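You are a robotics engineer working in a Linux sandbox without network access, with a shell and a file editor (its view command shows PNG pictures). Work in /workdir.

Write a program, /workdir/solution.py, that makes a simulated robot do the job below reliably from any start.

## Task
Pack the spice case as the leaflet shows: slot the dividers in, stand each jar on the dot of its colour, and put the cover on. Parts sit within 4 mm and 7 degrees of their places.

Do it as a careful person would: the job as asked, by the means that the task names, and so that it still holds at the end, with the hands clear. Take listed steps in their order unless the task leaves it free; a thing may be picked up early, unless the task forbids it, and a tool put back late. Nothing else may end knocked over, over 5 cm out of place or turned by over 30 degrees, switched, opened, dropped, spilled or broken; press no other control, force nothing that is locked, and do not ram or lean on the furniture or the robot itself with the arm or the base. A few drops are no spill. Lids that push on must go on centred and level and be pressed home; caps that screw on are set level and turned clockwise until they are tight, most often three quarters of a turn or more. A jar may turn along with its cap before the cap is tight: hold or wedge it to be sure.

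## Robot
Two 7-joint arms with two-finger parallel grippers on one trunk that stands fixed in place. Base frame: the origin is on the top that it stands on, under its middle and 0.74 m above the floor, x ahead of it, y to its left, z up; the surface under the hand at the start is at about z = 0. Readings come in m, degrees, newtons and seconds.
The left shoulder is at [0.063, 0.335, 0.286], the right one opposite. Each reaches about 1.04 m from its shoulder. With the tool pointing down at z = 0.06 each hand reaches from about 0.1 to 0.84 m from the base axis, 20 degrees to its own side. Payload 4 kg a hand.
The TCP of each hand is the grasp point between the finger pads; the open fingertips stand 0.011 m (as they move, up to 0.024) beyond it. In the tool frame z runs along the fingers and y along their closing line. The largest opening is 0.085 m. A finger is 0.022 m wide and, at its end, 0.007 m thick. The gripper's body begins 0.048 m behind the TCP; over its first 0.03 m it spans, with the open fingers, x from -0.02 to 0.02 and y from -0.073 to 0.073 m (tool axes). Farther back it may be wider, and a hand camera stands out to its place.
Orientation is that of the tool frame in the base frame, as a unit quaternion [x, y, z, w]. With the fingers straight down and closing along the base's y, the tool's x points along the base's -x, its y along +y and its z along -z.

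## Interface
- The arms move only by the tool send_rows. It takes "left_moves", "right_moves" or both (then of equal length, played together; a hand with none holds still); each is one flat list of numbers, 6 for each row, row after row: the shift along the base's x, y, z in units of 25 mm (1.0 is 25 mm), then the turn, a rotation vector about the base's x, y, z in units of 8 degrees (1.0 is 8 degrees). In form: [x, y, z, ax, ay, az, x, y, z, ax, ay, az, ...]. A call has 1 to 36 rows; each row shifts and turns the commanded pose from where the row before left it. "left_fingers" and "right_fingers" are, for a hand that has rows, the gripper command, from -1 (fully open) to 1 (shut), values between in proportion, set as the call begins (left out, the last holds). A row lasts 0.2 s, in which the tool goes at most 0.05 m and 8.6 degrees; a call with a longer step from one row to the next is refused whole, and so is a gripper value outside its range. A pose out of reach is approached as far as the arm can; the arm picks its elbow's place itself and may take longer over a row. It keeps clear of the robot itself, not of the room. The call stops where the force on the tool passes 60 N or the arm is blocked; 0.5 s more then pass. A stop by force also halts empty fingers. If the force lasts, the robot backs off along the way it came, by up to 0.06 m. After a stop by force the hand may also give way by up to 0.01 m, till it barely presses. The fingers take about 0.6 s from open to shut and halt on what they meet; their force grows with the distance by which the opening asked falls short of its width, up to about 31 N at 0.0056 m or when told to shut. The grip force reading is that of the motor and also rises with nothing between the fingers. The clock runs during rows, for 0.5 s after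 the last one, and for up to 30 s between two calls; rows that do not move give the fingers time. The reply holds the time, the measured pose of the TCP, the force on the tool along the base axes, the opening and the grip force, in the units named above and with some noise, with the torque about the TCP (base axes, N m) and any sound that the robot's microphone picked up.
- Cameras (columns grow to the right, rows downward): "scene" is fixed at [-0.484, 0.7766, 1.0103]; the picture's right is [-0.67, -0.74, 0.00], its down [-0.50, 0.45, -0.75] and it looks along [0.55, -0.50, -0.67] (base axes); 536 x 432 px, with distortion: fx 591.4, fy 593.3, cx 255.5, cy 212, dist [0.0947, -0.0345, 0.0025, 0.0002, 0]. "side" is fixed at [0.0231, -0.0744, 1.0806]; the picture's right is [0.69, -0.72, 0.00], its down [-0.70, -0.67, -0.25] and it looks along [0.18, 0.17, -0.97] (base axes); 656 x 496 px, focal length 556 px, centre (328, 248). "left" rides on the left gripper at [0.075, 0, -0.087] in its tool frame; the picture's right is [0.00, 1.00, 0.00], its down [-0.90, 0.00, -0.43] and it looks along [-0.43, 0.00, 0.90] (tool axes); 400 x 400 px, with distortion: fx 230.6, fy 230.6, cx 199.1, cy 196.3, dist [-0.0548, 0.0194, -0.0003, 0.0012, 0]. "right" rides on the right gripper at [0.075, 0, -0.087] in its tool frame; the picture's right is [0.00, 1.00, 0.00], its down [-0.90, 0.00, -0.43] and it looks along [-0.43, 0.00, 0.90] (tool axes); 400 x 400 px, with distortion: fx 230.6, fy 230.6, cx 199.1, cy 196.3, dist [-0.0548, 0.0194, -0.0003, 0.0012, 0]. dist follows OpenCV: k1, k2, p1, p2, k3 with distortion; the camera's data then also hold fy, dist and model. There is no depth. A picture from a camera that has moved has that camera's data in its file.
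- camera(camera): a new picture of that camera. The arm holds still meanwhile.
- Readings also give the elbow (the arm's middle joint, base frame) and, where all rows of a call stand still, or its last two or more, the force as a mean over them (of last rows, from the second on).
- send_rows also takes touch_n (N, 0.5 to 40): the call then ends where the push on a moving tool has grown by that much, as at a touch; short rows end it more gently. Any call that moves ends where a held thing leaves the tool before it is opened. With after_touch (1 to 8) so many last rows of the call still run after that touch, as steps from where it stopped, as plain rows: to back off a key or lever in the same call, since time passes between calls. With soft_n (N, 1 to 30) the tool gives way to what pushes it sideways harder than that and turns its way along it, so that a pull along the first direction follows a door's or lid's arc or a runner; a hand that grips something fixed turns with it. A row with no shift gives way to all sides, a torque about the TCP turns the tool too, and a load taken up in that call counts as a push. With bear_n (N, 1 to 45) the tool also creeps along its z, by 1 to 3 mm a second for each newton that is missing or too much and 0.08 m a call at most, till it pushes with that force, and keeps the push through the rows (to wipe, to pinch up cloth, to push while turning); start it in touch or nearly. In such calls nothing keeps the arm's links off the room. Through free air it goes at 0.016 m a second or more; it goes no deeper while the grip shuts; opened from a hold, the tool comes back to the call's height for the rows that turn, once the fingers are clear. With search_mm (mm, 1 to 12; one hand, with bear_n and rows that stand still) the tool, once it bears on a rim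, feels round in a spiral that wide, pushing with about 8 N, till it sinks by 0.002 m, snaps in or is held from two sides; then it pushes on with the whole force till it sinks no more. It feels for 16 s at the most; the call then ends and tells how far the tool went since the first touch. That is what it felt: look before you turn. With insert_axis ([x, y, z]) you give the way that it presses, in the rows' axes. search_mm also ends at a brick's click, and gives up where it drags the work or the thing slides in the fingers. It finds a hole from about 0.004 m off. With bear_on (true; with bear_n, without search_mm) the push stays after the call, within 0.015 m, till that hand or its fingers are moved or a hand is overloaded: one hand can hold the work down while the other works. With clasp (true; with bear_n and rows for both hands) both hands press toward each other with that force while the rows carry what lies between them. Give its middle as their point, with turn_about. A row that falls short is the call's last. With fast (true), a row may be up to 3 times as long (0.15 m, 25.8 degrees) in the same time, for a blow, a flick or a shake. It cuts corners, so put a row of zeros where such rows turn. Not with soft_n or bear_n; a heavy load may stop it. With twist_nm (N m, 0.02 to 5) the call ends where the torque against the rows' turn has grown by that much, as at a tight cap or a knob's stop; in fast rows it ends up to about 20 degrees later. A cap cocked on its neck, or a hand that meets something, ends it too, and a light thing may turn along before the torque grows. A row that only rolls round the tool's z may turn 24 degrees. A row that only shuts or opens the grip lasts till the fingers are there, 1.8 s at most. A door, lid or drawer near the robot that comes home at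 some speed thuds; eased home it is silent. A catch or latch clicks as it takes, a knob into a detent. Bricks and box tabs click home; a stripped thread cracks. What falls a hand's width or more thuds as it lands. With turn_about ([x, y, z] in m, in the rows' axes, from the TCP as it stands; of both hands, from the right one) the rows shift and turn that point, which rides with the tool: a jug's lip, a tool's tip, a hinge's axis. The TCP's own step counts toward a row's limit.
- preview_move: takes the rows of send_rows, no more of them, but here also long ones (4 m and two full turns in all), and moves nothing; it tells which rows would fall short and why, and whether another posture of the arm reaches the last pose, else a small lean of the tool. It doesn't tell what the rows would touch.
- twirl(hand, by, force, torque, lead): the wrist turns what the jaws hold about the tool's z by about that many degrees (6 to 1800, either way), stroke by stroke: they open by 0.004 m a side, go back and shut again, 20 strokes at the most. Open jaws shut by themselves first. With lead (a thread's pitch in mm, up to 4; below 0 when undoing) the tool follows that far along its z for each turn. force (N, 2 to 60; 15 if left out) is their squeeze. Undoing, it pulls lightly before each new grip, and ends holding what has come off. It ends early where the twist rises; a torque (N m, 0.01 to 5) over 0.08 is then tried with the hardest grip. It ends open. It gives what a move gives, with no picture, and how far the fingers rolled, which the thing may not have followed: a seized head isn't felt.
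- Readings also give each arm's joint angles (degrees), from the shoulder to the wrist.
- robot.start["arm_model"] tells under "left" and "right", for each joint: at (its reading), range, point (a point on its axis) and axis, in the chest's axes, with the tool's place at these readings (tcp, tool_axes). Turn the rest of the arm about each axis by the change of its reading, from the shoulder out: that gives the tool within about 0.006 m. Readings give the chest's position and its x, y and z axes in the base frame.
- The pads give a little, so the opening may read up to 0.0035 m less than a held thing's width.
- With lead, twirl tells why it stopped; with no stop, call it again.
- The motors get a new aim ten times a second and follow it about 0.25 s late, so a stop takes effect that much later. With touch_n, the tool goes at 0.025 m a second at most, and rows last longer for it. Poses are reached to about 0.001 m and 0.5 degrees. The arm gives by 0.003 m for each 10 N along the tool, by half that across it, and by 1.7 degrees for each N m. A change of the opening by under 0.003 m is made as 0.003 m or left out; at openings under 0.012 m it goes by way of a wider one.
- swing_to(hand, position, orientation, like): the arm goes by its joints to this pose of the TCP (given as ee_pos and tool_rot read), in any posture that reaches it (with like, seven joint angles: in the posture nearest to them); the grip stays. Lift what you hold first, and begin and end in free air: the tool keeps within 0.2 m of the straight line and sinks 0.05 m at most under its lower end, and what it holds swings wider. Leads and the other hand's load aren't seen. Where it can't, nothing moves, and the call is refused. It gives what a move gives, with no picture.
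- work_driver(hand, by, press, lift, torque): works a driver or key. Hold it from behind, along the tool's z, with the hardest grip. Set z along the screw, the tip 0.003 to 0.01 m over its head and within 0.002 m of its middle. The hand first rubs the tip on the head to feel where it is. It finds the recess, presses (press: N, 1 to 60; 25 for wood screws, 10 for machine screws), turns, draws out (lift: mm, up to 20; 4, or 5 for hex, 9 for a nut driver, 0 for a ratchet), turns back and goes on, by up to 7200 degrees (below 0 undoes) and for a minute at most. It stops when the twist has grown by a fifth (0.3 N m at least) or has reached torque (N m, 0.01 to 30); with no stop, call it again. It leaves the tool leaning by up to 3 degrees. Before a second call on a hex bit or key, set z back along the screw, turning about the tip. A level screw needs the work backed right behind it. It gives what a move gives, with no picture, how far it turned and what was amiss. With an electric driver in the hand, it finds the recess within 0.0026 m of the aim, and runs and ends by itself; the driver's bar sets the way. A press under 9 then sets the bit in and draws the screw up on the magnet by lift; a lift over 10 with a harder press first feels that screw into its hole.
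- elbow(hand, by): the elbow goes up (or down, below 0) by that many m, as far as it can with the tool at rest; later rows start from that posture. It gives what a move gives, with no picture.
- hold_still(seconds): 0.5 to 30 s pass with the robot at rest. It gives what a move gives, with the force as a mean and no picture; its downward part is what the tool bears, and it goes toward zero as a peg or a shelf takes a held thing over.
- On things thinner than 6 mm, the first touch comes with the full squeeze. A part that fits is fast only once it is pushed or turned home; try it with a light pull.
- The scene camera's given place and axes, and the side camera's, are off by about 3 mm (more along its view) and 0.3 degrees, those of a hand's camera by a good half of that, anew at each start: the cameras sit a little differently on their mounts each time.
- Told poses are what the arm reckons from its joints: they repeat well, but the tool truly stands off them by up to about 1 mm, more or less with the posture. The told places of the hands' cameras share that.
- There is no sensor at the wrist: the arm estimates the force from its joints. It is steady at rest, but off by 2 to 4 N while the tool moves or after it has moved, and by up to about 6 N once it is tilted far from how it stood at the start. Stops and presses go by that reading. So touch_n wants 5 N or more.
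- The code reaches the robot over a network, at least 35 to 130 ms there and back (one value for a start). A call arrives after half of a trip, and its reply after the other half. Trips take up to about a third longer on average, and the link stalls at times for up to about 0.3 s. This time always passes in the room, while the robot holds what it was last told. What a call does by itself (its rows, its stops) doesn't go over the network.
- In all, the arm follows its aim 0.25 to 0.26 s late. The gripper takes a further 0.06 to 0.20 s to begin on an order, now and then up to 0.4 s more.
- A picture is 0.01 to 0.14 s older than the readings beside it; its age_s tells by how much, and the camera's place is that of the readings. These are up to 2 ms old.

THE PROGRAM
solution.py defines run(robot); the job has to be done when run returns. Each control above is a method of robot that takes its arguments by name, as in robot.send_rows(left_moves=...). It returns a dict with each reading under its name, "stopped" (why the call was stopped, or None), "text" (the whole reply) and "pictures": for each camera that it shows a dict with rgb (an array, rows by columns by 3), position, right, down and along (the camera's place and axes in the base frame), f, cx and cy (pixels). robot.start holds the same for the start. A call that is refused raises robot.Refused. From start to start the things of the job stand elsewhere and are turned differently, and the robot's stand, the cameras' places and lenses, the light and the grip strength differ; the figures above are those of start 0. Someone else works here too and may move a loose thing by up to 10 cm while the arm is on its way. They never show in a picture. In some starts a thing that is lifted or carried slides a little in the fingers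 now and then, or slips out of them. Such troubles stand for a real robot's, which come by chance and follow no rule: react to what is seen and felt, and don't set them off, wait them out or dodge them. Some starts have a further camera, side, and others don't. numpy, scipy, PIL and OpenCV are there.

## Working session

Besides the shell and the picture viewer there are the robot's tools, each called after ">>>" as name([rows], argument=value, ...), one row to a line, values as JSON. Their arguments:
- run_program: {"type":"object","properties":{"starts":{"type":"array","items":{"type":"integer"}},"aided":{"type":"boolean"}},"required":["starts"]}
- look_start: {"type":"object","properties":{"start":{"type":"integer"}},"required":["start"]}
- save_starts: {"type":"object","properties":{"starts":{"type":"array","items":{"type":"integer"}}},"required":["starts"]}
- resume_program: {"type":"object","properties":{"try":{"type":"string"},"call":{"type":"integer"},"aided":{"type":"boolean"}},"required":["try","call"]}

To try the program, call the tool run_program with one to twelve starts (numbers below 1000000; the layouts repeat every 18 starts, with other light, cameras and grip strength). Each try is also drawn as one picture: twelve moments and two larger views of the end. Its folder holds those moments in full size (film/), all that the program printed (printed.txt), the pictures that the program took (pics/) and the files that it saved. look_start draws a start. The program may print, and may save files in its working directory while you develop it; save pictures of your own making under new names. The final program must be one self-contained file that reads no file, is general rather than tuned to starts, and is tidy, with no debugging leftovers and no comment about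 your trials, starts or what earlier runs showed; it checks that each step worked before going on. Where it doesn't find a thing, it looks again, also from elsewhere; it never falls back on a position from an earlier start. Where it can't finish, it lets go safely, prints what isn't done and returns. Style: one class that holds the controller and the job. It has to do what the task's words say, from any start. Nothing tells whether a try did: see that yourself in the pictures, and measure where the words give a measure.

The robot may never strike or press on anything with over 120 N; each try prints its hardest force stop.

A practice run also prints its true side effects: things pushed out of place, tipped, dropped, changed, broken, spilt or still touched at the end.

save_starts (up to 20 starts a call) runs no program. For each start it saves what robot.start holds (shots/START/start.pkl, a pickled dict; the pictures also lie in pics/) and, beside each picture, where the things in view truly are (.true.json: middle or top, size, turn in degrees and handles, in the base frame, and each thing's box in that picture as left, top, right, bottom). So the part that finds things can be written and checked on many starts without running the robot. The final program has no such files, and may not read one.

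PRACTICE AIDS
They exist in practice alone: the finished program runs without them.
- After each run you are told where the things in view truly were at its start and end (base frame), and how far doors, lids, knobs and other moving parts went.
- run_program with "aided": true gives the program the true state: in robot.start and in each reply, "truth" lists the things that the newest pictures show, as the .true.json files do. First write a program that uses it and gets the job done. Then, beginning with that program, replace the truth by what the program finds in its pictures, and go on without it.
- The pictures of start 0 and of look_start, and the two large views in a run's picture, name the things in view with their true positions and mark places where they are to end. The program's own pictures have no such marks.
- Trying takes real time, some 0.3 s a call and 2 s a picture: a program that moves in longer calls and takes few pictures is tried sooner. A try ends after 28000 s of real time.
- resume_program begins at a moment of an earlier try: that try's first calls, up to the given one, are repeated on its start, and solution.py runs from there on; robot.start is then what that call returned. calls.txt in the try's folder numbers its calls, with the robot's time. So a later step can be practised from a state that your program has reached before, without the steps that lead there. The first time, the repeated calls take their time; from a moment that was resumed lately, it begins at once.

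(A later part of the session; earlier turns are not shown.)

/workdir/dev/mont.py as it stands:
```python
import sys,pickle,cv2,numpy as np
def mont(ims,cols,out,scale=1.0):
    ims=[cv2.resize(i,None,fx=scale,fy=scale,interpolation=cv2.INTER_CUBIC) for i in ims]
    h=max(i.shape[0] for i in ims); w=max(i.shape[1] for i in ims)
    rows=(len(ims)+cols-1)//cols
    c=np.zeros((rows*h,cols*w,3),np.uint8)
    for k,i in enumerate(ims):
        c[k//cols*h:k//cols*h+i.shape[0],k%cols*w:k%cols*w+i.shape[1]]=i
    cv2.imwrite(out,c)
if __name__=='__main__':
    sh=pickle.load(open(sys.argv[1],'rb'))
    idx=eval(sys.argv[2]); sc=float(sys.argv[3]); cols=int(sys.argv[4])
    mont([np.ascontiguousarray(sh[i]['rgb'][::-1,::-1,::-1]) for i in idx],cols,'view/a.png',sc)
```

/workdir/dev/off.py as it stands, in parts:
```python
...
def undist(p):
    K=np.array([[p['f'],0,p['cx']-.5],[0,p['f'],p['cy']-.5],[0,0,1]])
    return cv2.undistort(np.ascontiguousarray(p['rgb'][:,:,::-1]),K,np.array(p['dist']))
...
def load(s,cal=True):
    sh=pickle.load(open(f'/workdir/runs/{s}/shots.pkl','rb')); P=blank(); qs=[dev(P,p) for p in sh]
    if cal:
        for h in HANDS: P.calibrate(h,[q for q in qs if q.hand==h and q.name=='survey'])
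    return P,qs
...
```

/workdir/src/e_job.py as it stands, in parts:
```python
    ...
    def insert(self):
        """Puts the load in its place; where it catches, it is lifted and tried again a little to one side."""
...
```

```bash
cd /workdir; ls runs/008_start46; grep -v "refine" runs/008_start46/log.txt | head -150
```

```text
calls.txt
film
film.png
log.txt
pics
printed.txt
shots.pkl
solution.py
  5   15   swing left [-69.2, 19.9, -96.9, 101.5, 20.0, 81.5, 148.7] [-28.2, 3.6, -6.7, 104.3, 0.5, 72.4, -38.5]
  6   26   swing right [-17.8, 1.7, -33.3, 101.0, 0.9, 77.7, 164.2] [-26.6, 3.3, -5.0, 104.6, 0.4, 72.0, -38.3]
 24   54 mount left [ 0.41  1.08 -1.98] [ 0.14 -0.32 -0.  ] 4
 24   54 mount right [ 0.62  1.   -1.56] [ 0.18 -0.34 -0.  ] 4
 24   54   find leaflet (0.510 0.020 0.022 t0 y-0)
 24   54   find case (0.298 -0.005 0.025 t0 y165) err [ 1.2 -0.2 -0.5] tilt 0 yaw -0.4
 24   54   find cover (0.411 0.303 0.047 t0 y86) err [-0.1  0.3 -0. ] tilt 0 yaw +0.0
 24   54   find long divider (0.308 0.311 0.030 t1 y86) err [ 0.2 -0.1 -0.9] tilt 0 yaw -0.2
 24   54   find mint (0.445 0.091 0.034 t1 y-141) err [ 0.9  0.3 -0.8] tilt 0 yaw +0.0
 24   54   find paprika (0.240 -0.452 0.035 t1 y122) err [ 0.5  0.8 -0.1] tilt 0 yaw +0.0
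 24   54   find turmeric (0.375 -0.437 0.035 t1 y58) err [-0.1 -0.5 -0.2] tilt 0 yaw +0.0
 24   54   find sumac (0.259 -0.195 0.043 t0 y-136) err [ 0.8 -0.2 -1.1] tilt 0 yaw +0.0
 24   54   find pepper (0.092 0.093 0.034 t1 y136) err [ 0.8 -0.7 -1. ] tilt 0 yaw +0.0
 24   54   find salt (0.125 -0.053 0.034 t0 y89) err [ 0.7 -0.3 -0.9] tilt 0 yaw +0.0
 24   54 dots True {'mint': (np.float64(1.0), np.float64(0.5)), 'paprika': (np.float64(0.0), np.float64(0.5)), 'turmeric': (np.float64(-1.0), np.float64(0.5)), 'sumac': (np.float64(1.0), np.float64(-0.5)), 'pepper': (np.float64(0.0), np.float64(-0.5)), 'salt': (np.float64(-1.0), np.float64(-0.5))}
 25   54 PLAN long divider left cost 1.16 lean 6/6 roll 83/36 goal [ 0.3  -0.01  0.  ] 7.0s
 32   78   stop: stopped in row 3 (left hand): the force on the tool changed by as much as was asked; the commanded pose now li touch 10
 34   81 SEARCH long divider
 40   86   find long divider (0.308 0.310 0.037 t1 y86) err [-0.1 -0.5  6.4] tilt 0 yaw +0.0
 40   86   pick False width 0.0847 [-5.5, 16.7, -2.7, 91.4, -2.6, 89.4, -11.9]
 41   86 PLAN long divider left cost 0.84 lean 1/0 roll 91/39 goal [ 0.3  -0.01  0.  ] 1.1s
 50  100   stop: stopped in row 5 (left hand): the force on the tool changed by as much as was asked; the commanded pose now li touch 10
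 52  103 SEARCH long divider
 58  108   find long divider (0.308 0.311 0.032 t1 y86) err [ 0.4 -0.   1.3] tilt 0 yaw +0.1
 58  108   pick False width 0.0853 [0.2, 16.6, 5.0, 91.5, -4.2, 89.8, -9.9]
 59  108 PLAN long divider left cost 0.99 lean 6/6 roll 84/36 goal [ 0.3  -0.01  0.  ] 1.1s
 68  122   stop: stopped in row 5 (left hand): the force on the tool changed by as much as was asked; the commanded pose now li touch 10
 70  125 SEARCH long divider
 76  130   find long divider (0.308 0.311 0.038 t1 y86) err [-0.1 -0.4  6.6] tilt 0 yaw +0.1
 76  130   pick False width 0.0853 [7.7, 16.9, 15.3, 91.5, -6.5, 90.0, -6.2]
 77  130 PLAN long divider left cost 0.84 lean 1/0 roll 91/39 goal [ 0.3  -0.01  0.  ] 1.6s
 86  144   stop: stopped in row 5 (left hand): the force on the tool changed by as much as was asked; the commanded pose now li touch 10
 88  147 SEARCH long divider
 94  153   find long divider (0.308 0.311 0.037 t1 y86) err [-0.1 -0.2  6. ] tilt 0 yaw +0.2
 94  153   pick False width 0.0853 [15.2, 16.9, 24.8, 92.4, -8.3, 89.8, -4.1]
 95  153 PLAN long divider left cost 0.86 lean 1/0 roll 91/39 goal [ 0.3  -0.01  0.  ] 0.9s
103  165   stop: stopped in row 5 (left hand): the force on the tool changed by as much as was asked; the commanded pose now li touch 10
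105  168 SEARCH long divider
111  174   find long divider (0.308 0.311 0.038 t1 y86) err [-0.   0.   6.6] tilt 0 yaw +0.2
111  174   pick False width 0.0853 [24.0, 19.0, 39.0, 92.1, -11.4, 91.4, 1.8]
112  174 PLAN long divider left cost 0.84 lean 1/0 roll 91/39 goal [ 0.3  -0.01  0.  ] 1.0s
121  188   stop: stopped in row 5 (left hand): the force on the tool changed by as much as was asked; the commanded pose now li touch 10
123  191 SEARCH long divider
129  197   find long divider (0.236 0.285 0.028 t0 y85) err [-72.5 -26.2  -2.6] tilt 0 yaw -0.8
129  197   pick False width 0.0853 [34.6, 21.6, 54.6, 92.9, -16.0, 92.7, 7.6]
131  204   swing left [44.8, 5.2, 73.5, 106.0, -5.3, 72.6, -29.8] [-14.7, 3.2, 7.6, 104.7, -0.2, 72.4, -37.6]
132  204 PLAN long divider right cost 1.66 lean 0/0 roll 11/-70 goal [ 0.3  -0.01  0.  ] 5.8s
145  224   pick True width 0.0029 [57.8, 64.6, -47.2, 52.7, 42.6, 76.4, -9.1]
148  231   watch True slope 55 off 15 [-10.9, 7.7, -6.8, 132.2, -52.1, 57.7, -50.0]
150  231     fit long divider [34, 35] q 0.33 n 167 d [-1.   0.4 -0.9  0.2 -0.7  0.2] (0.297 -0.004 0.081 t1 y-16) err [ -10.5 -315.1   49.7] tilt 0 yaw +78.5
150  231     fit case [34, 35] q 0.73 n 660 d [ 1.3  0.4 -0.1  0.   0.  -0. ] (0.297 -0.005 0.025 t0 y165) err [-0.2 -0.2 -0.1] tilt 0 yaw -0.5
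150  231     fit long divider [34, 35] q 0.39 n 165 d [-17.4  -0.2  -1.4  -0.   -0.5  -0. ] (0.282 0.001 0.081 t0 y-15) err [ -26.2 -310.3   50.2] tilt 0 yaw +78.7
150  231     fit case [34, 35] q 0.73 n 673 d [ 1.3  0.4 -0.1  0.   0.  -0. ] (0.297 -0.005 0.025 t0 y165) err [-0.2 -0.2 -0.1] tilt 0 yaw -0.4
154  239   watch True slope 55 off 16 [-9.2, 7.2, -5.2, 133.2, -53.1, 57.4, -49.3]
156  239     fit long divider [36, 37] q 0.32 n 193 d [-2.2 -0.2 -1.3 -0.  -0.6 -0.2] (0.294 -0.005 0.081 t1 y-15) err [ -13.6 -316.3   49.8] tilt 0 yaw +78.5
156  239     fit case [36, 37] q 0.75 n 673 d [ 0.1  0.2 -0.   0.  -0.   0. ] (0.297 -0.005 0.025 t0 y165) err [-0.3 -0.4 -0. ] tilt 0 yaw -0.4
156  239     fit long divider [36, 37] q 0.40 n 164 d [-17.5  -0.2  -1.6  -0.1  -0.5  -0.1] (0.280 -0.001 0.081 t1 y-16) err [ -28.3 -312.1   50.1] tilt 0 yaw +78.4
156  239     fit case [36, 37] q 0.75 n 686 d [ 0.1  0.2 -0.   0.   0.   0. ] (0.297 -0.005 0.025 t0 y165) err [-0.3 -0.4 -0. ] tilt 0 yaw -0.4
160  247   watch True slope 55 off 16 [-7.9, 7.2, -3.7, 132.6, -52.6, 58.0, -49.3]
162  247     fit long divider [38, 39] q 0.32 n 197 d [-0.3 -0.1 -1.2 -0.1 -0.6  0.1] (0.297 -0.005 0.082 t1 y-16) err [ -11.1 -316.    50.6] tilt 0 yaw +78.3
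162  247     fit case [38, 39] q 0.75 n 668 d [ 0.  -0.  -0.1  0.   0.   0. ] (0.297 -0.005 0.025 t0 y165) err [-0.3 -0.3 -0.1] tilt 0 yaw -0.4
162  247     fit long divider [38, 39] q 0.40 n 164 d [-17.6  -0.3  -1.6  -0.   -0.5  -0. ] (0.280 -0.000 0.082 t1 y-16) err [ -27.7 -311.2   51.1] tilt 0 yaw +78.4
162  247     fit case [38, 39] q 0.75 n 680 d [ 0.  -0.  -0.1  0.   0.   0. ] (0.297 -0.005 0.025 t0 y165) err [-0.3 -0.3 -0.1] tilt 0 yaw -0.4
166  254   watch True slope 55 off 15 [-6.9, 7.3, -2.5, 132.5, -52.4, 58.5, -49.6]
168  254     fit long divider [40, 41] q 0.30 n 197 d [-0.3 -0.2 -1.4 -0.1 -0.3 -0. ] (0.296 -0.004 0.082 t0 y-15) err [ -12.1 -315.4   50.7] tilt 0 yaw +78.8
168  254     fit case [40, 41] q 0.75 n 675 d [-0.1 -0.2  0.   0.  -0.  -0. ] (0.297 -0.005 0.025 t0 y165) err [-0.1 -0.2  0. ] tilt 0 yaw -0.4
168  254     fit long divider [40, 41] q 0.39 n 163 d [-17.8  -0.2  -1.4  -0.1  -0.7  -0.1] (0.279 0.000 0.082 t1 y-15) err [ -29.1 -310.7   50.7] tilt 0 yaw +78.9
168  254     fit case [40, 41] q 0.74 n 688 d [-0.1 -0.2  0.  -0.  -0.  -0. ] (0.297 -0.005 0.025 t0 y165) err [-0.1 -0.2  0. ] tilt 0 yaw -0.4
172  262   watch True slope 55 off 16 [-10.7, 7.2, -6.4, 132.9, -52.6, 57.7, -49.3]
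174  262     fit long divider [42, 43] q 0.34 n 192 d [-2.2 -0.2 -1.2 -0.1 -0.5 -0. ] (0.295 -0.005 0.081 t1 y-16) err [ -13.3 -315.6   50.1] tilt 0 yaw +78.4
174  262     fit case [42, 43] q 0.75 n 672 d [ 0.1  0.  -0.1  0.   0.   0. ] (0.297 -0.005 0.025 t0 y165) err [-0.2 -0.2 -0.1] tilt 0 yaw -0.4
174  262     fit long divider [42, 43] q 0.41 n 165 d [-17.4  -0.3  -1.6  -0.1  -0.4  -0.1] (0.280 -0.000 0.081 t1 y-16) err [ -27.8 -311.5   50.5] tilt 0 yaw +78.4
174  262     fit case [42, 43] q 0.75 n 682 d [ 0.1  0.  -0.1  0.  -0.   0. ] (0.297 -0.005 0.025 t0 y165) err [-0.2 -0.2 -0.1] tilt 0 yaw -0.4
178  270   watch True slope 55 off 15 [-9.0, 7.5, -4.9, 132.7, -52.5, 57.7, -49.5]
180  270     fit long divider [44, 45] q 0.31 n 197 d [-0.1 -0.2 -1.3 -0.1 -0.5 -0.1] (0.297 -0.005 0.081 t1 y-16) err [ -11.3 -316.2   50.2] tilt 0 yaw +78.4
180  270     fit case [44, 45] q 0.75 n 670 d [-0.   0.  -0.1  0.   0.  -0. ] (0.297 -0.005 0.025 t0 y165) err [-0.2 -0.2 -0.1] tilt 0 yaw -0.4
180  270     fit long divider [44, 45] q 0.40 n 165 d [-17.3  -0.3  -1.6  -0.1  -0.5  -0.1] (0.280 -0.000 0.082 t1 y-16) err [ -27.8 -311.5   50.5] tilt 0 yaw +78.4
180  270     fit case [44, 45] q 0.75 n 684 d [-0.   0.  -0.1  0.   0.  -0. ] (0.297 -0.005 0.025 t0 y165) err [-0.2 -0.2 -0.1] tilt 0 yaw -0.4
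181  274   TRAVEL FAILED right [0.24 0.29 0.09] [ 0.3  -0.01  0.1 ] [33.7, 31.9, -28.6, 111.4, 22.9, 42.0, -91.6]
182  274     fit long divider [46] q 0.27 n 98 d [-1.  -0.2 -0.3 -0.1  0.4 -0. ] (0.296 -0.005 0.080 t1 y-16) err [ -11.8 -316.1   49.1] tilt 0 yaw +78.3
182  274     fit long divider [46] q 0.33 n 104 d [-1.6 -0.2 -5.7 -0.2  5.7 -0.1] (0.296 -0.005 0.086 t6 y-16) err [ -11.7 -316.2   54.6] tilt 0 yaw +78.4
191  296 PLAN long divider right cost 1.67 lean 6/6 roll 12/-75 goal [ 0.3  -0.01  0.  ] 0.2s
204  310   pick True width 0.0029 [53.9, 61.3, -48.4, 63.3, 45.1, 66.5, -13.0]
207  318   watch True slope 55 off 0 [-7.8, 17.8, -8.1, 117.9, -43.6, 65.4, -48.5]
209  318     fit long divider [49, 50] q 0.34 n 187 d [-2.4 -0.1 -3.  -0.1  0.7 -0.1] (0.294 -0.004 0.083 t1 y-15) err [ -14.2 -315.4   52.5] tilt 0 yaw +78.5
209  318     fit case [49, 50] q 0.74 n 639 d [-0.2  0.2 -0.1 -0.  -0.   0. ] (0.297 -0.005 0.025 t0 y165) err [-0.  -0.4 -0.1] tilt 0 yaw -0.4
209  318     fit long divider [49, 50] q 0.41 n 160 d [-18.   -0.2  -4.6  -0.1   0.5  -0.1] (0.279 -0.000 0.083 t1 y-16) err [ -29.3 -311.1   52.4] tilt 0 yaw +78.5
209  318     fit case [49, 50] q 0.74 n 660 d [-0.2  0.2 -0.1 -0.  -0.   0. ] (0.297 -0.005 0.025 t0 y165) err [-0.1 -0.4 -0.1] tilt 0 yaw -0.4
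213  326   watch True slope 55 off 0 [-6.3, 17.9, -6.2, 117.4, -43.5, 66.1, -48.7]
215  326     fit long divider [51, 52] q 0.30 n 194 d [ 0.   0.1 -2.3 -0.1  0.1  0.2] (0.297 -0.005 0.082 t0 y-16) err [ -10.8 -316.    50.8] tilt 0 yaw +78.3
215  326     fit case [51, 52] q 0.75 n 629 d [ 0.2 -0.  -0.2  0.   0.  -0. ] (0.297 -0.005 0.025 t0 y165) err [-0.3 -0.3 -0.2] tilt 0 yaw -0.5
215  326     fit long divider [51, 52] q 0.43 n 161 d [-17.6  -0.3  -4.3  -0.1  -0.1  -0.1] (0.280 0.000 0.082 t0 y-15) err [ -27.8 -310.9   50.9] tilt 0 yaw +78.5
215  326     fit case [51, 52] q 0.74 n 651 d [ 0.2 -0.  -0.1  0.   0.  -0. ] (0.297 -0.005 0.025 t0 y165) err [-0.3 -0.3 -0.1] tilt 0 yaw -0.4
219  334   watch True slope 55 off 1 [-7.9, 17.9, -8.1, 117.9, -43.6, 65.4, -48.9]
221  334     fit long divider [53, 54] q 0.30 n 194 d [ 0.6 -0.2 -3.  -0.2  1.  -0. ] (0.297 -0.006 0.083 t1 y-16) err [ -10.7 -316.7   51.6] tilt 0 yaw +78.5
221  334     fit case [53, 54] q 0.73 n 631 d [-0.1  0.1 -0.1  0.   0.   0. ] (0.297 -0.006 0.025 t0 y165) err [-0.2 -0.5 -0.1] tilt 0 yaw -0.4
221  334     fit long divider [53, 54] q 0.28 n 174 d [-8.5 -0.   7.5  0.  -9.1 -0. ] (0.288 -0.003 0.071 t9 y-16) err [ -20.1 -314.3   40.1] tilt 0 yaw +78.5
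221  334     fit case [53, 54] q 0.72 n 625 d [-0.1  0.1 -0.1  0.   0.   0. ] (0.297 -0.006 0.025 t0 y165) err [-0.2 -0.5 -0.1] tilt 0 yaw -0.4
225  342   watch True slope 55 off 0 [-6.5, 17.7, -6.3, 117.9, -44.0, 66.0, -47.9]
227  342     fit long divider [55, 56] q 0.33 n 186 d [-2.2 -0.1 -2.7 -0.1  0.  -0. ] (0.295 -0.005 0.083 t0 y-16) err [ -13.5 -315.8   52.1] tilt 0 yaw +78.5
227  342     fit case [55, 56] q 0.74 n 633 d [-0.  -0.2 -0.  -0.   0.   0. ] (0.297 -0.005 0.025 t0 y165) err [-0.1 -0.3 -0. ] tilt 0 yaw -0.4
227  342     fit long divider [55, 56] q 0.35 n 150 d [-19.3   0.    8.7  -0.   -0.5   0. ] (0.279 -0.001 0.070 t0 y-16) err [ -28.7 -311.7   38.8] tilt 0 yaw +78.4
227  342     fit case [55, 56] q 0.73 n 625 d [-0.  -0.2 -0.   0.  -0.   0. ] (0.297 -0.005 0.025 t0 y165) err [-0.1 -0.3 -0. ] tilt 0 yaw -0.4
231  350   watch True slope 55 off 0 [-8.2, 17.8, -8.4, 118.0, -43.7, 65.3, -48.8]
233  350     fit long divider [57, 58] q 0.32 n 186 d [-2.4 -0.2 -2.9 -0.2  0.4 -0. ] (0.294 -0.005 0.083 t1 y-15) err [ -13.6 -315.8   52.1] tilt 0 yaw +78.9
233  350     fit case [57, 58] q 0.73 n 634 d [-0. -0. -0. -0.  0. -0.] (0.297 -0.005 0.025 t0 y165) err [-0.1 -0.3 -0. ] tilt 0 yaw -0.5
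233  350     fit long divider [57, 58] q 0.40 n 160 d [-17.7  -0.2  -4.4  -0.1   0.2  -0. ] (0.279 -0.001 0.083 t1 y-15) err [ -28.5 -311.7   52. ] tilt 0 yaw +79.0
233  350     fit case [57, 58] q 0.73 n 655 d [-0. -0. -0.  0. -0. -0.] (0.297 -0.005 0.025 t0 y165) err [-0.1 -0.3 -0. ] tilt 0 yaw -0.5
237  358   watch True slope 55 off 1 [-6.6, 17.8, -6.6, 118.1, -44.0, 65.5, -48.2]
239  358     fit long divider [59, 60] q 0.30 n 194 d [ 0.1 -0.2 -2.7 -0.1  0.3 -0. ] (0.297 -0.005 0.082 t1 y-16) err [ -11.2 -316.5   50.8] tilt 0 yaw +78.4
239  358     fit case [59, 60] q 0.74 n 633 d [ 0.1  0.1 -0.2  0.  -0.   0. ] (0.297 -0.005 0.025 t0 y165) err [-0.3 -0.4 -0.2] tilt 0 yaw -0.4
239  358     fit long divider [59, 60] q 0.35 n 185 d [-5.  -0.2 -3.6 -0.1  0.8 -0.1] (0.292 -0.004 0.082 t1 y-16) err [ -16.1 -315.1   51.2] tilt 0 yaw +78.5
239  358     fit case [59, 60] q 0.74 n 637 d [ 0.1  0.1 -0.2 -0.  -0.   0. ] (0.297 -0.005 0.025 t0 y165) err [-0.3 -0.4 -0.2] tilt 0 yaw -0.4
240  361   TRAVEL FAILED right [0.24 0.29 0.09] [ 0.29 -0.01  0.1 ] [40.0, 30.5, -25.7, 113.3, 29.2, 41.1, -100.5]
241  361     fit long divider [61] q 0.20 n 100 d [-0.4 -0.1  0.2 -0.1 -0.2  0. ] (0.297 -0.005 0.079 t0 y-16) err [ -11.5 -316.4   47.9] tilt 0 yaw +78.4
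241  361     fit long divider [61] q 0.23 n 93 d [-4.5 -0.   4.  -0.  -3.5 -0. ] (0.292 -0.004 0.075 t3 y-16) err [ -15.6 -315.3   43.6] tilt 0 yaw +78.5
246  379   stop: stopped in row 5 (right hand): the force on the tool changed by as much as was asked; the commanded pose now l touch 7
250  383 PLAN long divider right cost 1.67 lean 6/6 roll 13/-74 goal [ 0.3  -0.01  0.  ] 0.2s
264  399 SEARCH long divider
271  410   find long divider (0.309 0.311 0.030 t1 y86) err [ 1.1 -0.1 -0.6] tilt 0 yaw -0.2
271  410   pick False width 0.0853 [-35.5, 3.7, -14.1, 104.4, 0.7, 72.2, -38.5]
271  410 NO PLAN long divider 2
272  414 END [] real 464 pics 66
```

```bash
cd /workdir; cat dev/off.py; ls dev
```

```text
import pickle,cv2,numpy as np,sys,glob,time,os
sys.path.insert(0,'/workdir/dev')
np.set_printoptions(precision=2,suppress=True,linewidth=200)
src=''.join(open(f).read() for f in sorted(glob.glob('/workdir/src/*.py')))
exec(compile(src,'core','exec'))
from mont import mont
class Fake:
    Refused=ValueError
    def __init__(s,n=0): s.start=pickle.load(open(f'/workdir/shots/{n}/start.pkl','rb'))
def blank(n=0): return Packer(Fake(n))
def dev(P,p):
    P.note(p['state'])
    q=P.develop(p['hand'],p); q.raw=p; q.name=p['name']; return q
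def truth(p):
    out={};tilt={};k=0
    for t in p['truth'] or []:
        n=t['name']; c=np.array(t['centre'])
        if n=='spice case': key,h='case',.025
        elif n=='spice case cover': key,h='cover',.0375
        elif n=='long divider': key,h=n,.022
        elif n=='cross divider': key,h=CROSS[k],.022; k+=1
        elif 'leaflet' in n: out['leaflet']=shift(c[0]-0.0965,c[1],0); tilt['leaflet']=0; continue
        elif n.endswith(' jar'): key,h=n[:-4],.035
        else: continue
        out[key]=shift(*c)@turn(z=t['yaw'])@shift(z=-h); tilt[key]=t['tilt']
    return out,tilt
def undist(p):
    K=np.array([[p['f'],0,p['cx']-.5],[0,p['f'],p['cy']-.5],[0,0,1]])
    return cv2.undistort(np.ascontiguousarray(p['rgb'][:,:,::-1]),K,np.array(p['dist']))
def draw(P,q,poses,scale=2,crop=None,gamma=0.8,others=None):
    im=cv2.resize((255*(undist(q.raw)/255.)**gamma).astype(np.uint8),None,fx=scale,fy=scale,interpolation=cv2.INTER_CUBIC)
    for n,T in poses.items():
        pts,_=P.outline(n,T,q,{k:v for k,v in {**(others or {}),**poses}.items() if k!=n})
        if len(pts)==0: continue
        for u in P.project(q,pts)[0]:
            cv2.circle(im,tuple(np.round(((u+.5)*scale-.5)*16).astype(int)),16,(255,255,0) if n!='case' else (0,255,0),-1,cv2.LINE_AA,4)
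    if crop is not None:
        c=P.project(q,np.array([crop[0]]))[0][0]; r=crop[1]
        c=np.clip(c,r,400-r); a=np.round((c-r)*scale).astype(int); im=im[a[1]:a[1]+int(2*r*scale),a[0]:a[0]+int(2*r*scale)]
    return np.ascontiguousarray(im[::-1,::-1])
RUNS=['006_start0','007_start19','007_start20','007_start22','007_start24','007_start27','007_start28']
def load(s,cal=True):
    sh=pickle.load(open(f'/workdir/runs/{s}/shots.pkl','rb')); P=blank(); qs=[dev(P,p) for p in sh]
    if cal:
        for h in HANDS: P.calibrate(h,[q for q in qs if q.hand==h and q.name=='survey'])
    return P,qs
def restore(P,q):
    r=q.raw; P.things=dict(r['things']); P.packed=dict(r['packed']); P.cells=dict(r['cells']); P.load=r['load'] and SimpleNamespace(**r['load']); P.shapes['case']=P.case_shape(); P.note(r['state'])
aided.py
base.py
build.sh
m1.py
m2.py
mnt.py
mont.py
off.py
pads.py
stats.py
t1.py
t10.py
t11.py
t12.py
t13.py
t14.py
t15.py
t16.py
t2.py
t3.py
t4.py
t5.py
t6.py
t7.py
t8.py
t9.py
tail.py
vis.py
```

```bash
cd /workdir; cat > dev/v1.py <<'E'
import sys; sys.path.insert(0,'dev')
from off import *
run=sys.argv[1]; idx=[int(a) for a in sys.argv[2:]]
sh=pickle.load(open(f'/workdir/runs/{run}/shots.pkl','rb'))
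ims=[]
for i in idx:
    p=sh[i]; im=cv2.resize((255*(undist(p)/255.)**0.8).astype(np.uint8),None,fx=1.5,fy=1.5,interpolation=cv2.INTER_CUBIC)[::-1,::-1].copy()
    cv2.putText(im,f"{i} {p['hand']} {p['name']} c{p['call']}",(5,20),0,0.6,(0,0,255),2); ims.append(im)
n=min(3,len(ims))
while len(ims)%n: ims.append(np.zeros_like(ims[0]))
cv2.imwrite('view/v.png',np.vstack([np.hstack(ims[i:i+n]) for i in range(0,len(ims),n)]))
E
OMP_NUM_THREADS=1 python dev/v1.py 008_start46 0 2 8 9 10 11; sed -n 25,36p runs/008_start46/calls.txt | cut -c1-250; grep -A16 "^== 10 " truth.txt
```

```text
25 69.2 s preview_move
26 71.7 s send_rows
27 71.7 s camera
28 73.6 s send_rows
29 73.7 s camera
30 75.5 s send_rows
31 76.7 s send_rows
32 77.9 s send_rows
33 79.6 s send_rows
34 80.8 s send_rows
35 80.9 s preview_move
36 82.9 s send_rows
== 10 ['scene', 'right', 'left', 'side'] [0.4702, 0.2725, 0.3148] [0.4469, -0.109, 0.2593] [0.0002, -0.0, 0.2858] [0.06, 0.33, -0.1283] [0.06, -0.33, -0.1283] [-0.5889 -0.8918  0.8276]
    clothes basket [0.345, 0.592, 0.045] [0.22, 0.29, 0.09] -90.0 0
    cross divider [0.233, 0.248, 0.031] [0.109, 0.003, 0.044] -94.0 0
    cross divider [0.243, 0.384, 0.031] [0.109, 0.003, 0.044] -94.0 0
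    divider board [0.343, 0.308, 0.013] [0.27, 0.28, 0.025] -94.0 0
    jar board [0.329, -0.26, 0.005] [0.27, 0.28, 0.009] -90.0 0
    long divider [0.308, 0.311, 0.031] [0.166, 0.003, 0.044] -94.0 0
    mint jar [0.444, 0.091, 0.035] [0.05, 0.05, 0.07] -2.0 0
    paprika jar [0.239, -0.453, 0.035] [0.05, 0.05, 0.07] -48.0 0
    pepper jar [0.091, 0.094, 0.035] [0.05, 0.05, 0.07] 156.0 0
    salt jar [0.124, -0.053, 0.035] [0.05, 0.05, 0.07] -47.0 0
    spice case [0.297, -0.005, 0.025] [0.175, 0.118, 0.05] 165.0 0
    spice case cover [0.411, 0.303, 0.047] [0.184, 0.127, 0.075] -94.0 0
    spice case leaflet [0.605, 0.02, 0.133] [0.42, 0.193, 0.265] -90.0 0
    sumac jar [0.258, -0.195, 0.044] [0.05, 0.05, 0.07] 151.0 0
    teal t-shirt [0.364, 0.604, 0.04] None None None
    turmeric jar [0.375, -0.437, 0.035] [0.05, 0.05, 0.07] -77.0 0
```

View /workdir/view/v.png

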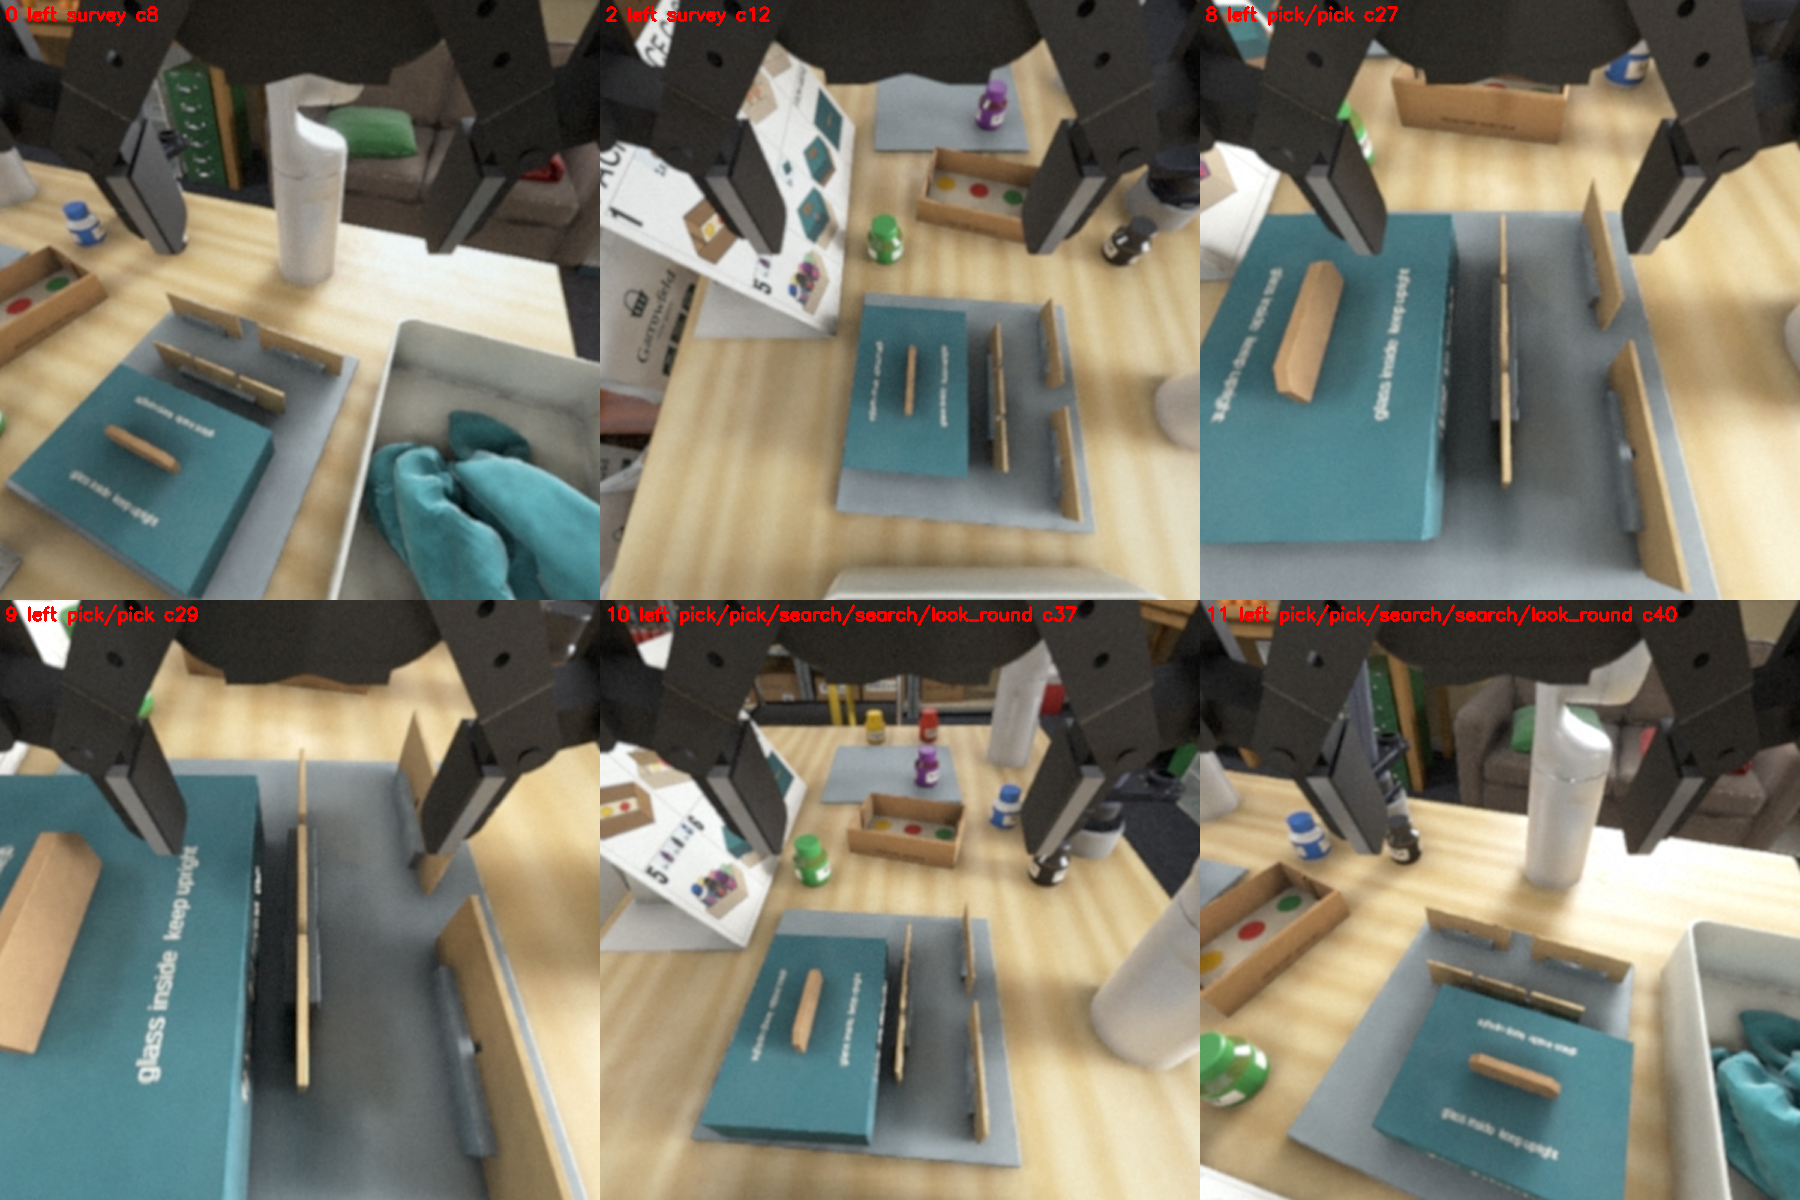

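```bash
cd /workdir; cat > solution.py <<'E'
import numpy as np
def run(robot):
    s=robot.start
    print({k:s[k] for k in ('left_ee_pos','left_tool_rot','left_force','left_grip_width')})
    for i in range(7):
        r=robot.send_rows(left_moves=[0,0,-0.16,0,0,0,0,0,0,0,0,0,0,0,0,0,0,0],touch_n=15)
        print({k:r[k] for k in ('left_ee_pos','left_force','left_torque','left_grip_width','stopped')})
        if r['stopped']: break
    for c in ('left','scene','side'):
        robot.camera(camera=c)
E
```

```text
(no output)
```

>>> resume_program(try="008_start46", call=31)

```text
start 46: the program ran to its end; ended at 85 s after 10 calls; force stops 0; side effects: spice cover is still touched; picture: runs/009_start46/film.png
truly, at the start (base frame, m): spice case middle [0.297, -0.005, 0.025], turned 165.0 degrees; long divider middle [0.308, 0.311, 0.031], turned -94.0 degrees; cross divider middle [0.243, 0.384, 0.031], turned -94.0 degrees; cross divider middle [0.233, 0.248, 0.031], turned -94.0 degrees; turmeric jar middle [0.375, -0.437, 0.035], turned -77.0 degrees; paprika jar middle [0.239, -0.453, 0.035], turned -48.0 degrees; mint jar middle [0.444, 0.091, 0.035], turned -2.0 degrees; salt jar middle [0.124, -0.053, 0.035], turned -47.0 degrees; pepper jar middle [0.091, 0.094, 0.035], turned 156.0 degrees; sumac jar middle [0.258, -0.195, 0.044], turned 151.0 degrees; spice case cover middle [0.411, 0.303, 0.047], turned -94.0 degrees; divider board middle [0.343, 0.308, 0.013], turned -94.0 degrees; spice case leaflet middle [0.605, 0.02, 0.133], turned -90.0 degrees; jar board middle [0.329, -0.26, 0.005], turned -90.0 degrees; teal t-shirt middle [0.364, 0.604, 0.04], its own corners (two of the hem, then the upper outer ends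) [[0.424, 0.63, 0.005], [0.373, 0.583, 0.005], [0.257, 0.616, 0.005], [0.339, 0.644, 0.005]], the middle of its top edge [0.348, 0.623, 0.083], 17% lying open; clothes basket middle [0.345, 0.592, 0.045], turned -90.0 degrees
truly, at the end (base frame, m): spice case middle [0.297, -0.005, 0.025], turned 165.0 degrees; long divider middle [0.308, 0.311, 0.031], turned -94.0 degrees; cross divider middle [0.244, 0.384, 0.031], turned -94.0 degrees; cross divider middle [0.233, 0.248, 0.031], turned -94.0 degrees; turmeric jar middle [0.375, -0.437, 0.035], turned -77.0 degrees; paprika jar middle [0.239, -0.453, 0.035], turned -48.0 degrees; mint jar middle [0.444, 0.091, 0.035], turned -2.0 degrees; salt jar middle [0.124, -0.053, 0.035], turned -47.0 degrees; pepper jar middle [0.091, 0.094, 0.035], turned 156.0 degrees; sumac jar middle [0.258, -0.195, 0.044], turned 151.0 degrees; spice case cover middle [0.379, 0.345, 0.065], turned -93.0 degrees; divider board middle [0.343, 0.308, 0.013], turned -94.0 degrees; clothes basket middle [0.345, 0.592, 0.045], turned -90.0 degrees; teal t-shirt middle [0.364, 0.604, 0.04], its own corners (two of the hem, then the upper outer ends) [[0.424, 0.63, 0.005], [0.373, 0.583, 0.005], [0.257, 0.616, 0.005], [0.339, 0.644, 0.005]], the middle of its top edge [0.348, 0.623, 0.083], 17% lying open; jar board middle [0.329, -0.26, 0.005], turned -90.0 degrees; spice case leaflet middle [0.605, 0.02, 0.133], turned -90.0 degrees
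{'left_ee_pos': [0.3087, 0.3162, 0.0838], 'left_tool_rot': [0.731, 0.681, -0.038, 0.034], 'left_force': [-0.7, 0.3, 2.0], 'left_grip_width': 0.0241}
{'left_ee_pos': [0.3087, 0.3161, 0.0794], 'left_force': [1.4, 0.3, 0.9], 'left_torque': [-0.12, 0.1, 0.0], 'left_grip_width': 0.0241, 'stopped': None}
{'left_ee_pos': [0.3084, 0.3162, 0.0763], 'left_force': [1.0, 0.2, 3.5], 'left_torque': [-0.02, 0.17, 0.09], 'left_grip_width': 0.0241, 'stopped': None}
{'left_ee_pos': [0.3085, 0.3162, 0.076], 'left_force': [-0.8, 0.3, 12.5], 'left_torque': [-0.06, 0.0, 0.15], 'left_grip_width': 0.0241, 'stopped': None}
{'left_ee_pos': [0.3109, 0.3158, 0.0756], 'left_force': [-0.7, -0.3, 20.5], 'left_torque': [-0.27, -0.46, 0.02], 'left_grip_width': 0.0249, 'stopped': None}
{'left_ee_pos': [0.3088, 0.3156, 0.0652], 'left_force': [0.6, -2.2, 6.3], 'left_torque': [0.16, -0.05, -0.03], 'left_grip_width': 0.0273, 'stopped': None}
{'left_ee_pos': [0.3101, 0.3158, 0.0638], 'left_force': [1.0, -2.0, 10.9], 'left_torque': [0.07, 0.04, 0.03], 'left_grip_width': 0.0275, 'stopped': None}
{'left_ee_pos': [0.312, 0.3158, 0.063], 'left_force': [2.3, -2.7, 19.8], 'left_torque': [0.02, -0.34, 0.04], 'left_grip_width': 0.0284, 'stopped': None}
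```

```bash
cd /workdir; for s in 36 37 42 49 52; do echo "=== $s"; grep -E "PLAN|stop|SEARCH|FAILED|REFUSED|SOUND|swing|END|pick False|preview" runs/008_start$s/log.txt | cut -c1-150; done
```

```text
=== 36
  5   13   swing left [44.3, -2.7, 52.9, 103.9, 2.2, 77.6, -171.8] [-16.3, 3.0, 6.0, 104.9, -0.2, 71.9, -37.9]
  6   24   swing right [19.0, 0.4, 4.4, 101.9, -0.1, 77.7, 165.4] [-12.5, 3.1, 10.2, 104.8, -0.7, 72.2, -36.9]
 25   53 PLAN long divider left cost 1.19 lean 6/6 roll 74/-12 goal [0.32 0.06 0.  ] 10.1s
 60  125 PLAN second cross divider left cost 0.91 lean 12/12 roll 43/66 goal [0.34 0.04 0.  ] 0.4s
 93  173 PLAN first cross divider right cost 1.59 lean 1/0 roll 16/-30 goal [0.31 0.09 0.  ] 3.3s
125  215 PLAN mint right cost 0.72 lean 1/0 roll -66/-63 goal [0.27 0.1  0.  ] 3.3s
154  255 PLAN paprika right cost 0.77 lean 0/0 roll -58/-57 goal [0.3  0.05 0.  ] 4.5s
176  292   stop: stopped in row 19 (right hand): the force on the tool changed by as much as was asked; the commanded pose now  touch 7
186  306 PLAN turmeric left cost 1.44 lean 6/20 roll 76/56 goal [ 0.33 -0.    0.  ] 4.4s
208  342   stop: stopped in row 19 (left hand): the force on the tool changed by as much as was asked; the commanded pose now l touch 7
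218  363 PLAN pepper right cost 0.55 lean 1/0 roll -47/-54 goal [0.35 0.08 0.  ] 9.4s
249  405 PLAN sumac right cost 0.69 lean 1/0 roll -55/-60 goal [0.32 0.13 0.  ] 6.7s
282  469 PLAN salt right cost 0.83 lean 0/0 roll -59/-63 goal [0.38 0.03 0.  ] 4.7s
314  519 PLAN cover left cost 1.37 lean 0/0 roll -8/-13 goal [0.32 0.06 0.03] 4.0s
348  576 END ['long divider', 'second cross divider', 'first cross divider', 'mint', 'paprika', 'turmeric', 'pepper', 'sumac', 'salt', 'cover'] real 7
=== 37
  5   16   swing left [26.4, 0.1, 11.7, 102.1, 0.0, 77.8, 165.3] [-18.0, 3.3, 4.3, 104.6, -0.2, 72.2, -37.6]
  6   25   swing right [113.7, -32.6, 69.0, 104.4, 30.2, 88.7, 131.0] [-16.1, 3.2, 6.1, 104.6, -0.3, 72.3, -37.7]
 25   53 PLAN long divider left cost 0.87 lean 1/0 roll 113/116 goal [ 0.35 -0.07  0.  ] 8.3s
 59  109 PLAN second cross divider left cost 1.05 lean 0/0 roll 138/30 goal [ 0.33 -0.1   0.  ] 0.8s
 94  155 PLAN first cross divider right cost 1.69 lean 0/0 roll 15/-76 goal [ 0.36 -0.05  0.  ] 6.5s
119  192   stop: stopped in row 14 (right hand): the force on the tool changed by as much as was asked; the commanded pose now  touch 7
128  202 PLAN paprika right cost 0.74 lean 13/12 roll -37/-32 goal [ 0.37 -0.09  0.  ] 4.3s
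158  246 PLAN turmeric right cost 0.69 lean 12/12 roll -17/-22 goal [ 0.4  -0.04  0.  ] 4.1s
189  291 PLAN mint right cost 0.82 lean 1/0 roll -21/-19 goal [ 0.34 -0.14  0.  ] 2.6s
210  327   stop: stopped in row 18 (right hand): the force on the tool changed by as much as was asked; the commanded pose now  touch 7
219  336 PLAN pepper right cost 0.68 lean 1/0 roll -49/-46 goal [ 0.32 -0.06  0.  ] 3.7s
250  381 PLAN salt right cost 0.68 lean 12/12 roll -44/-42 goal [ 0.35 -0.01  0.  ] 1.7s
282  437 NO PLAN sumac 24
282  437 NO PLAN sumac 90
283  437 PLAN sumac right cost 0.85 lean 18/18 roll -122/-117 goal [ 0.27 -0.6   0.03] 1.5s
305  472 NO PLAN sumac 24
306  472 PLAN sumac right cost 11.36 lean 40/50 roll -79/-137 goal [ 0.24 -0.58  0.  ] 2.3s
327  503 PLAN sumac right cost 0.76 lean 0/0 roll -45/-43 goal [ 0.29 -0.11  0.  ] 1.9s
357  548 PLAN cover left cost 1.58 lean 0/0 roll 19/-64 goal [ 0.35 -0.07  0.03] 4.2s
393  610 END ['long divider', 'second cross divider', 'first cross divider', 'paprika', 'turmeric', 'mint', 'pepper', 'salt', 'sumac', 'cover'] real 7
=== 42
  5   16   swing left [-13.4, 1.4, -28.6, 101.1, 0.7, 77.7, 164.6] [-23.6, 3.5, -1.6, 104.3, 0.0, 72.5, -37.8]
  6   26   swing right [-56.2, 6.9, -76.7, 100.5, 6.9, 77.9, 158.2] [-22.6, 3.2, -0.4, 104.7, -0.1, 72.0, -37.6]
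 25   56 PLAN long divider left cost 0.83 lean 6/6 roll 107/74 goal [0.38 0.05 0.  ] 9.6s
 57  112 PLAN second cross divider left cost 1.17 lean 12/12 roll -42/-14 goal [0.35 0.04 0.  ] 0.7s
 94  170 PLAN first cross divider right cost 2.15 lean 12/12 roll 19/78 goal [0.4  0.07 0.  ] 3.9s
126  213 PLAN turmeric right cost 0.64 lean 3/20 roll 103/106 goal [0.44 0.05 0.  ] 4.1s
157  262   swing left [-49.8, 4.8, -30.2, 103.6, 2.7, 72.5, -41.1] [-26.9, 3.6, -5.3, 104.3, 0.5, 72.3, -38.5]
158  262 PLAN paprika right cost 1.08 lean 6/12 roll 83/122 goal [0.39 0.03 0.  ] 4.9s
187  307 NO PLAN mint 24
187  307 NO PLAN mint 90
188  307 PLAN mint right cost 1.44 lean 12/12 roll 61/-56 goal [0.17 0.11 0.03] 1.5s
208  339 NO PLAN mint 24
210  346 PLAN mint right cost 11.80 lean 31/60 roll -40/-107 goal [0.2  0.12 0.  ] 8.6s
231  380   TRAVEL FAILED right [ 0.36 -0.45  0.3 ] [0.11 0.12 0.07] [97.0, 63.0, -31.0, 95.3, 71.5, 93.8, -166.2]
232  392   TRAVEL FAILED right [ 0.36 -0.45  0.3 ] [0.11 0.12 0.3 ] [89.2, 42.5, -45.7, 89.6, 67.9, 111.8, -145.1]
233  398   swing right [89.2, 42.5, -45.7, 89.6, 67.9, 111.8, -145.1] [-18.6, 3.2, 3.8, 104.8, -0.4, 72.1, -37.3]
234  398 PLAN mint left cost 0.54 lean 0/0 roll 42/47 goal [0.34 0.   0.  ] 15.3s
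257  437   stop: stopped in row 18 (left hand): the force on the tool changed by as much as was asked; the commanded pose now l touch 7
268  463 PLAN sumac right cost 0.67 lean 0/0 roll -63/-59 goal [0.32 0.05 0.  ] 10.5s
299  504 PLAN salt right cost 0.83 lean 2/0 roll -61/-53 goal [0.41 0.1  0.  ] 5.7s
332  564 PLAN pepper right cost 1.05 lean 8/12 roll -40/-46 goal [0.36 0.08 0.  ] 3.2s
354  598   lower 0 7 FAILED
372  623 PLAN cover left cost 1.52 lean 7/10 roll -33/-118 goal [0.38 0.05 0.03] 5.0s
406  676 END ['long divider', 'second cross divider', 'first cross divider', 'turmeric', 'paprika', 'mint', 'sumac', 'salt', 'pepper', 'cover'] real 8
=== 49
  5   14   swing left [49.0, -3.3, 55.3, 104.2, 2.8, 77.6, -174.3] [-15.2, 3.0, 7.2, 104.9, -0.3, 72.0, -37.6]
  6   24   swing right [2.4, 0.7, -12.4, 101.6, 0.1, 77.7, 165.2] [-11.8, 3.0, 11.0, 104.9, -0.7, 72.2, -37.0]
 25   54 PLAN long divider right cost 0.94 lean 2/0 roll 42/-45 goal [0.33 0.11 0.  ] 10.7s
 40   90 SEARCH long divider
 46   98   pick False width 0.0851 [-39.6, -13.4, 33.8, 121.0, -11.4, 69.9, -88.2]
 47   98 PLAN long divider right cost 1.24 lean 12/12 roll 41/-40 goal [0.33 0.11 0.  ] 1.4s
 50  108 SEARCH long divider
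 58  123   swing right [4.4, 7.2, 31.6, 103.6, -5.8, 75.7, -30.9] [-15.7, 6.1, 9.9, 103.9, -4.0, 74.1, -32.9]
 76  154   pick False width 0.0851 [-24.6, 2.2, -3.7, 105.2, 1.4, 71.1, -39.5]
 77  154 PLAN long divider left cost 1.04 lean 6/6 roll 73/50 goal [0.33 0.11 0.  ] 3.6s
111  200 PLAN first cross divider left cost 1.23 lean 12/12 roll 42/-32 goal [0.36 0.11 0.  ] 0.5s
126  221 SEARCH first cross divider
132  227   pick False width 0.0847 [-4.4, 12.9, 24.7, 97.5, -0.7, 88.3, 14.4]
133  227 PLAN first cross divider left cost 1.28 lean 12/12 roll 42/-32 goal [0.36 0.11 0.  ] 0.6s
170  292 PLAN second cross divider right cost 1.77 lean 0/0 roll 15/44 goal [0.3 0.1 0. ] 7.1s
205  349 PLAN mint left cost 0.80 lean 1/0 roll 70/65 goal [0.28 0.06 0.  ] 9.2s
227  382   stop: stopped in row 19 (left hand): the force on the tool changed by as much as was asked; the commanded pose now l touch 7
237  402 PLAN turmeric right cost 0.75 lean 0/0 roll -43/-39 goal [0.39 0.09 0.  ] 12.0s
268  444 PLAN paprika right cost 0.90 lean 1/0 roll -48/-43 goal [0.33 0.08 0.  ] 3.4s
299  490 PLAN sumac right cost 0.78 lean 12/12 roll -38/-33 goal [0.27 0.12 0.  ] 3.9s
332  556 PLAN salt right cost 0.89 lean 1/0 roll -64/-73 goal [0.38 0.15 0.  ] 4.4s
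361  599 PLAN pepper right cost 1.57 lean 12/12 roll -67/-71 goal [0.32 0.13 0.  ] 1.4s
392  650 PLAN cover left cost 1.13 lean 0/0 roll 83/55 goal [0.33 0.1  0.03] 5.0s
426  697 END ['long divider', 'first cross divider', 'second cross divider', 'mint', 'turmeric', 'paprika', 'sumac', 'salt', 'pepper', 'cover'] real 8
=== 52
  5   17   swing left [-0.8, 0.9, -15.7, 101.5, 0.2, 77.7, 165.0] [-14.2, 2.8, 8.3, 105.0, -0.4, 71.9, -37.5]
  6   23   swing right [73.8, 19.9, 109.8, 104.3, -18.8, 83.0, -140.4] [-11.0, 2.9, 11.9, 104.9, -0.8, 72.2, -37.0]
 25   52 PLAN long divider left cost 1.11 lean 6/6 roll -61/-28 goal [ 0.34 -0.09  0.  ] 8.1s
 51  108   lower 0 7 FAILED
 71  133 PLAN second cross divider left cost 0.83 lean 6/6 roll -37/-116 goal [ 0.34 -0.06  0.  ] 0.6s
107  184 PLAN first cross divider right cost 1.65 lean 6/6 roll 20/-41 goal [ 0.34 -0.11  0.  ] 7.6s
139  228 PLAN turmeric right cost 0.71 lean 13/12 roll -32/-36 goal [ 0.37 -0.03  0.  ] 2.0s
170  289 NO PLAN paprika 24
170  289 NO PLAN paprika 90
171  289 PLAN sumac right cost 0.64 lean 1/0 roll -42/-44 goal [ 0.18 -0.1   0.  ] 8.4s
187  323   stop: stopped in row 9 (right hand): the force on the tool changed by as much as was asked; the commanded pose now l touch 7
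191  332 NO PLAN paprika 24
191  332 NO PLAN paprika 90
192  332 PLAN sumac right cost 0.56 lean 0/0 roll -43/-53 goal [0.38 0.08 0.  ] 13.5s
213  378 NO PLAN paprika 24
213  378 NO PLAN paprika 90
213  378 END ['long divider', 'second cross divider', 'first cross divider', 'turmeric'] real 427 pics 58
```

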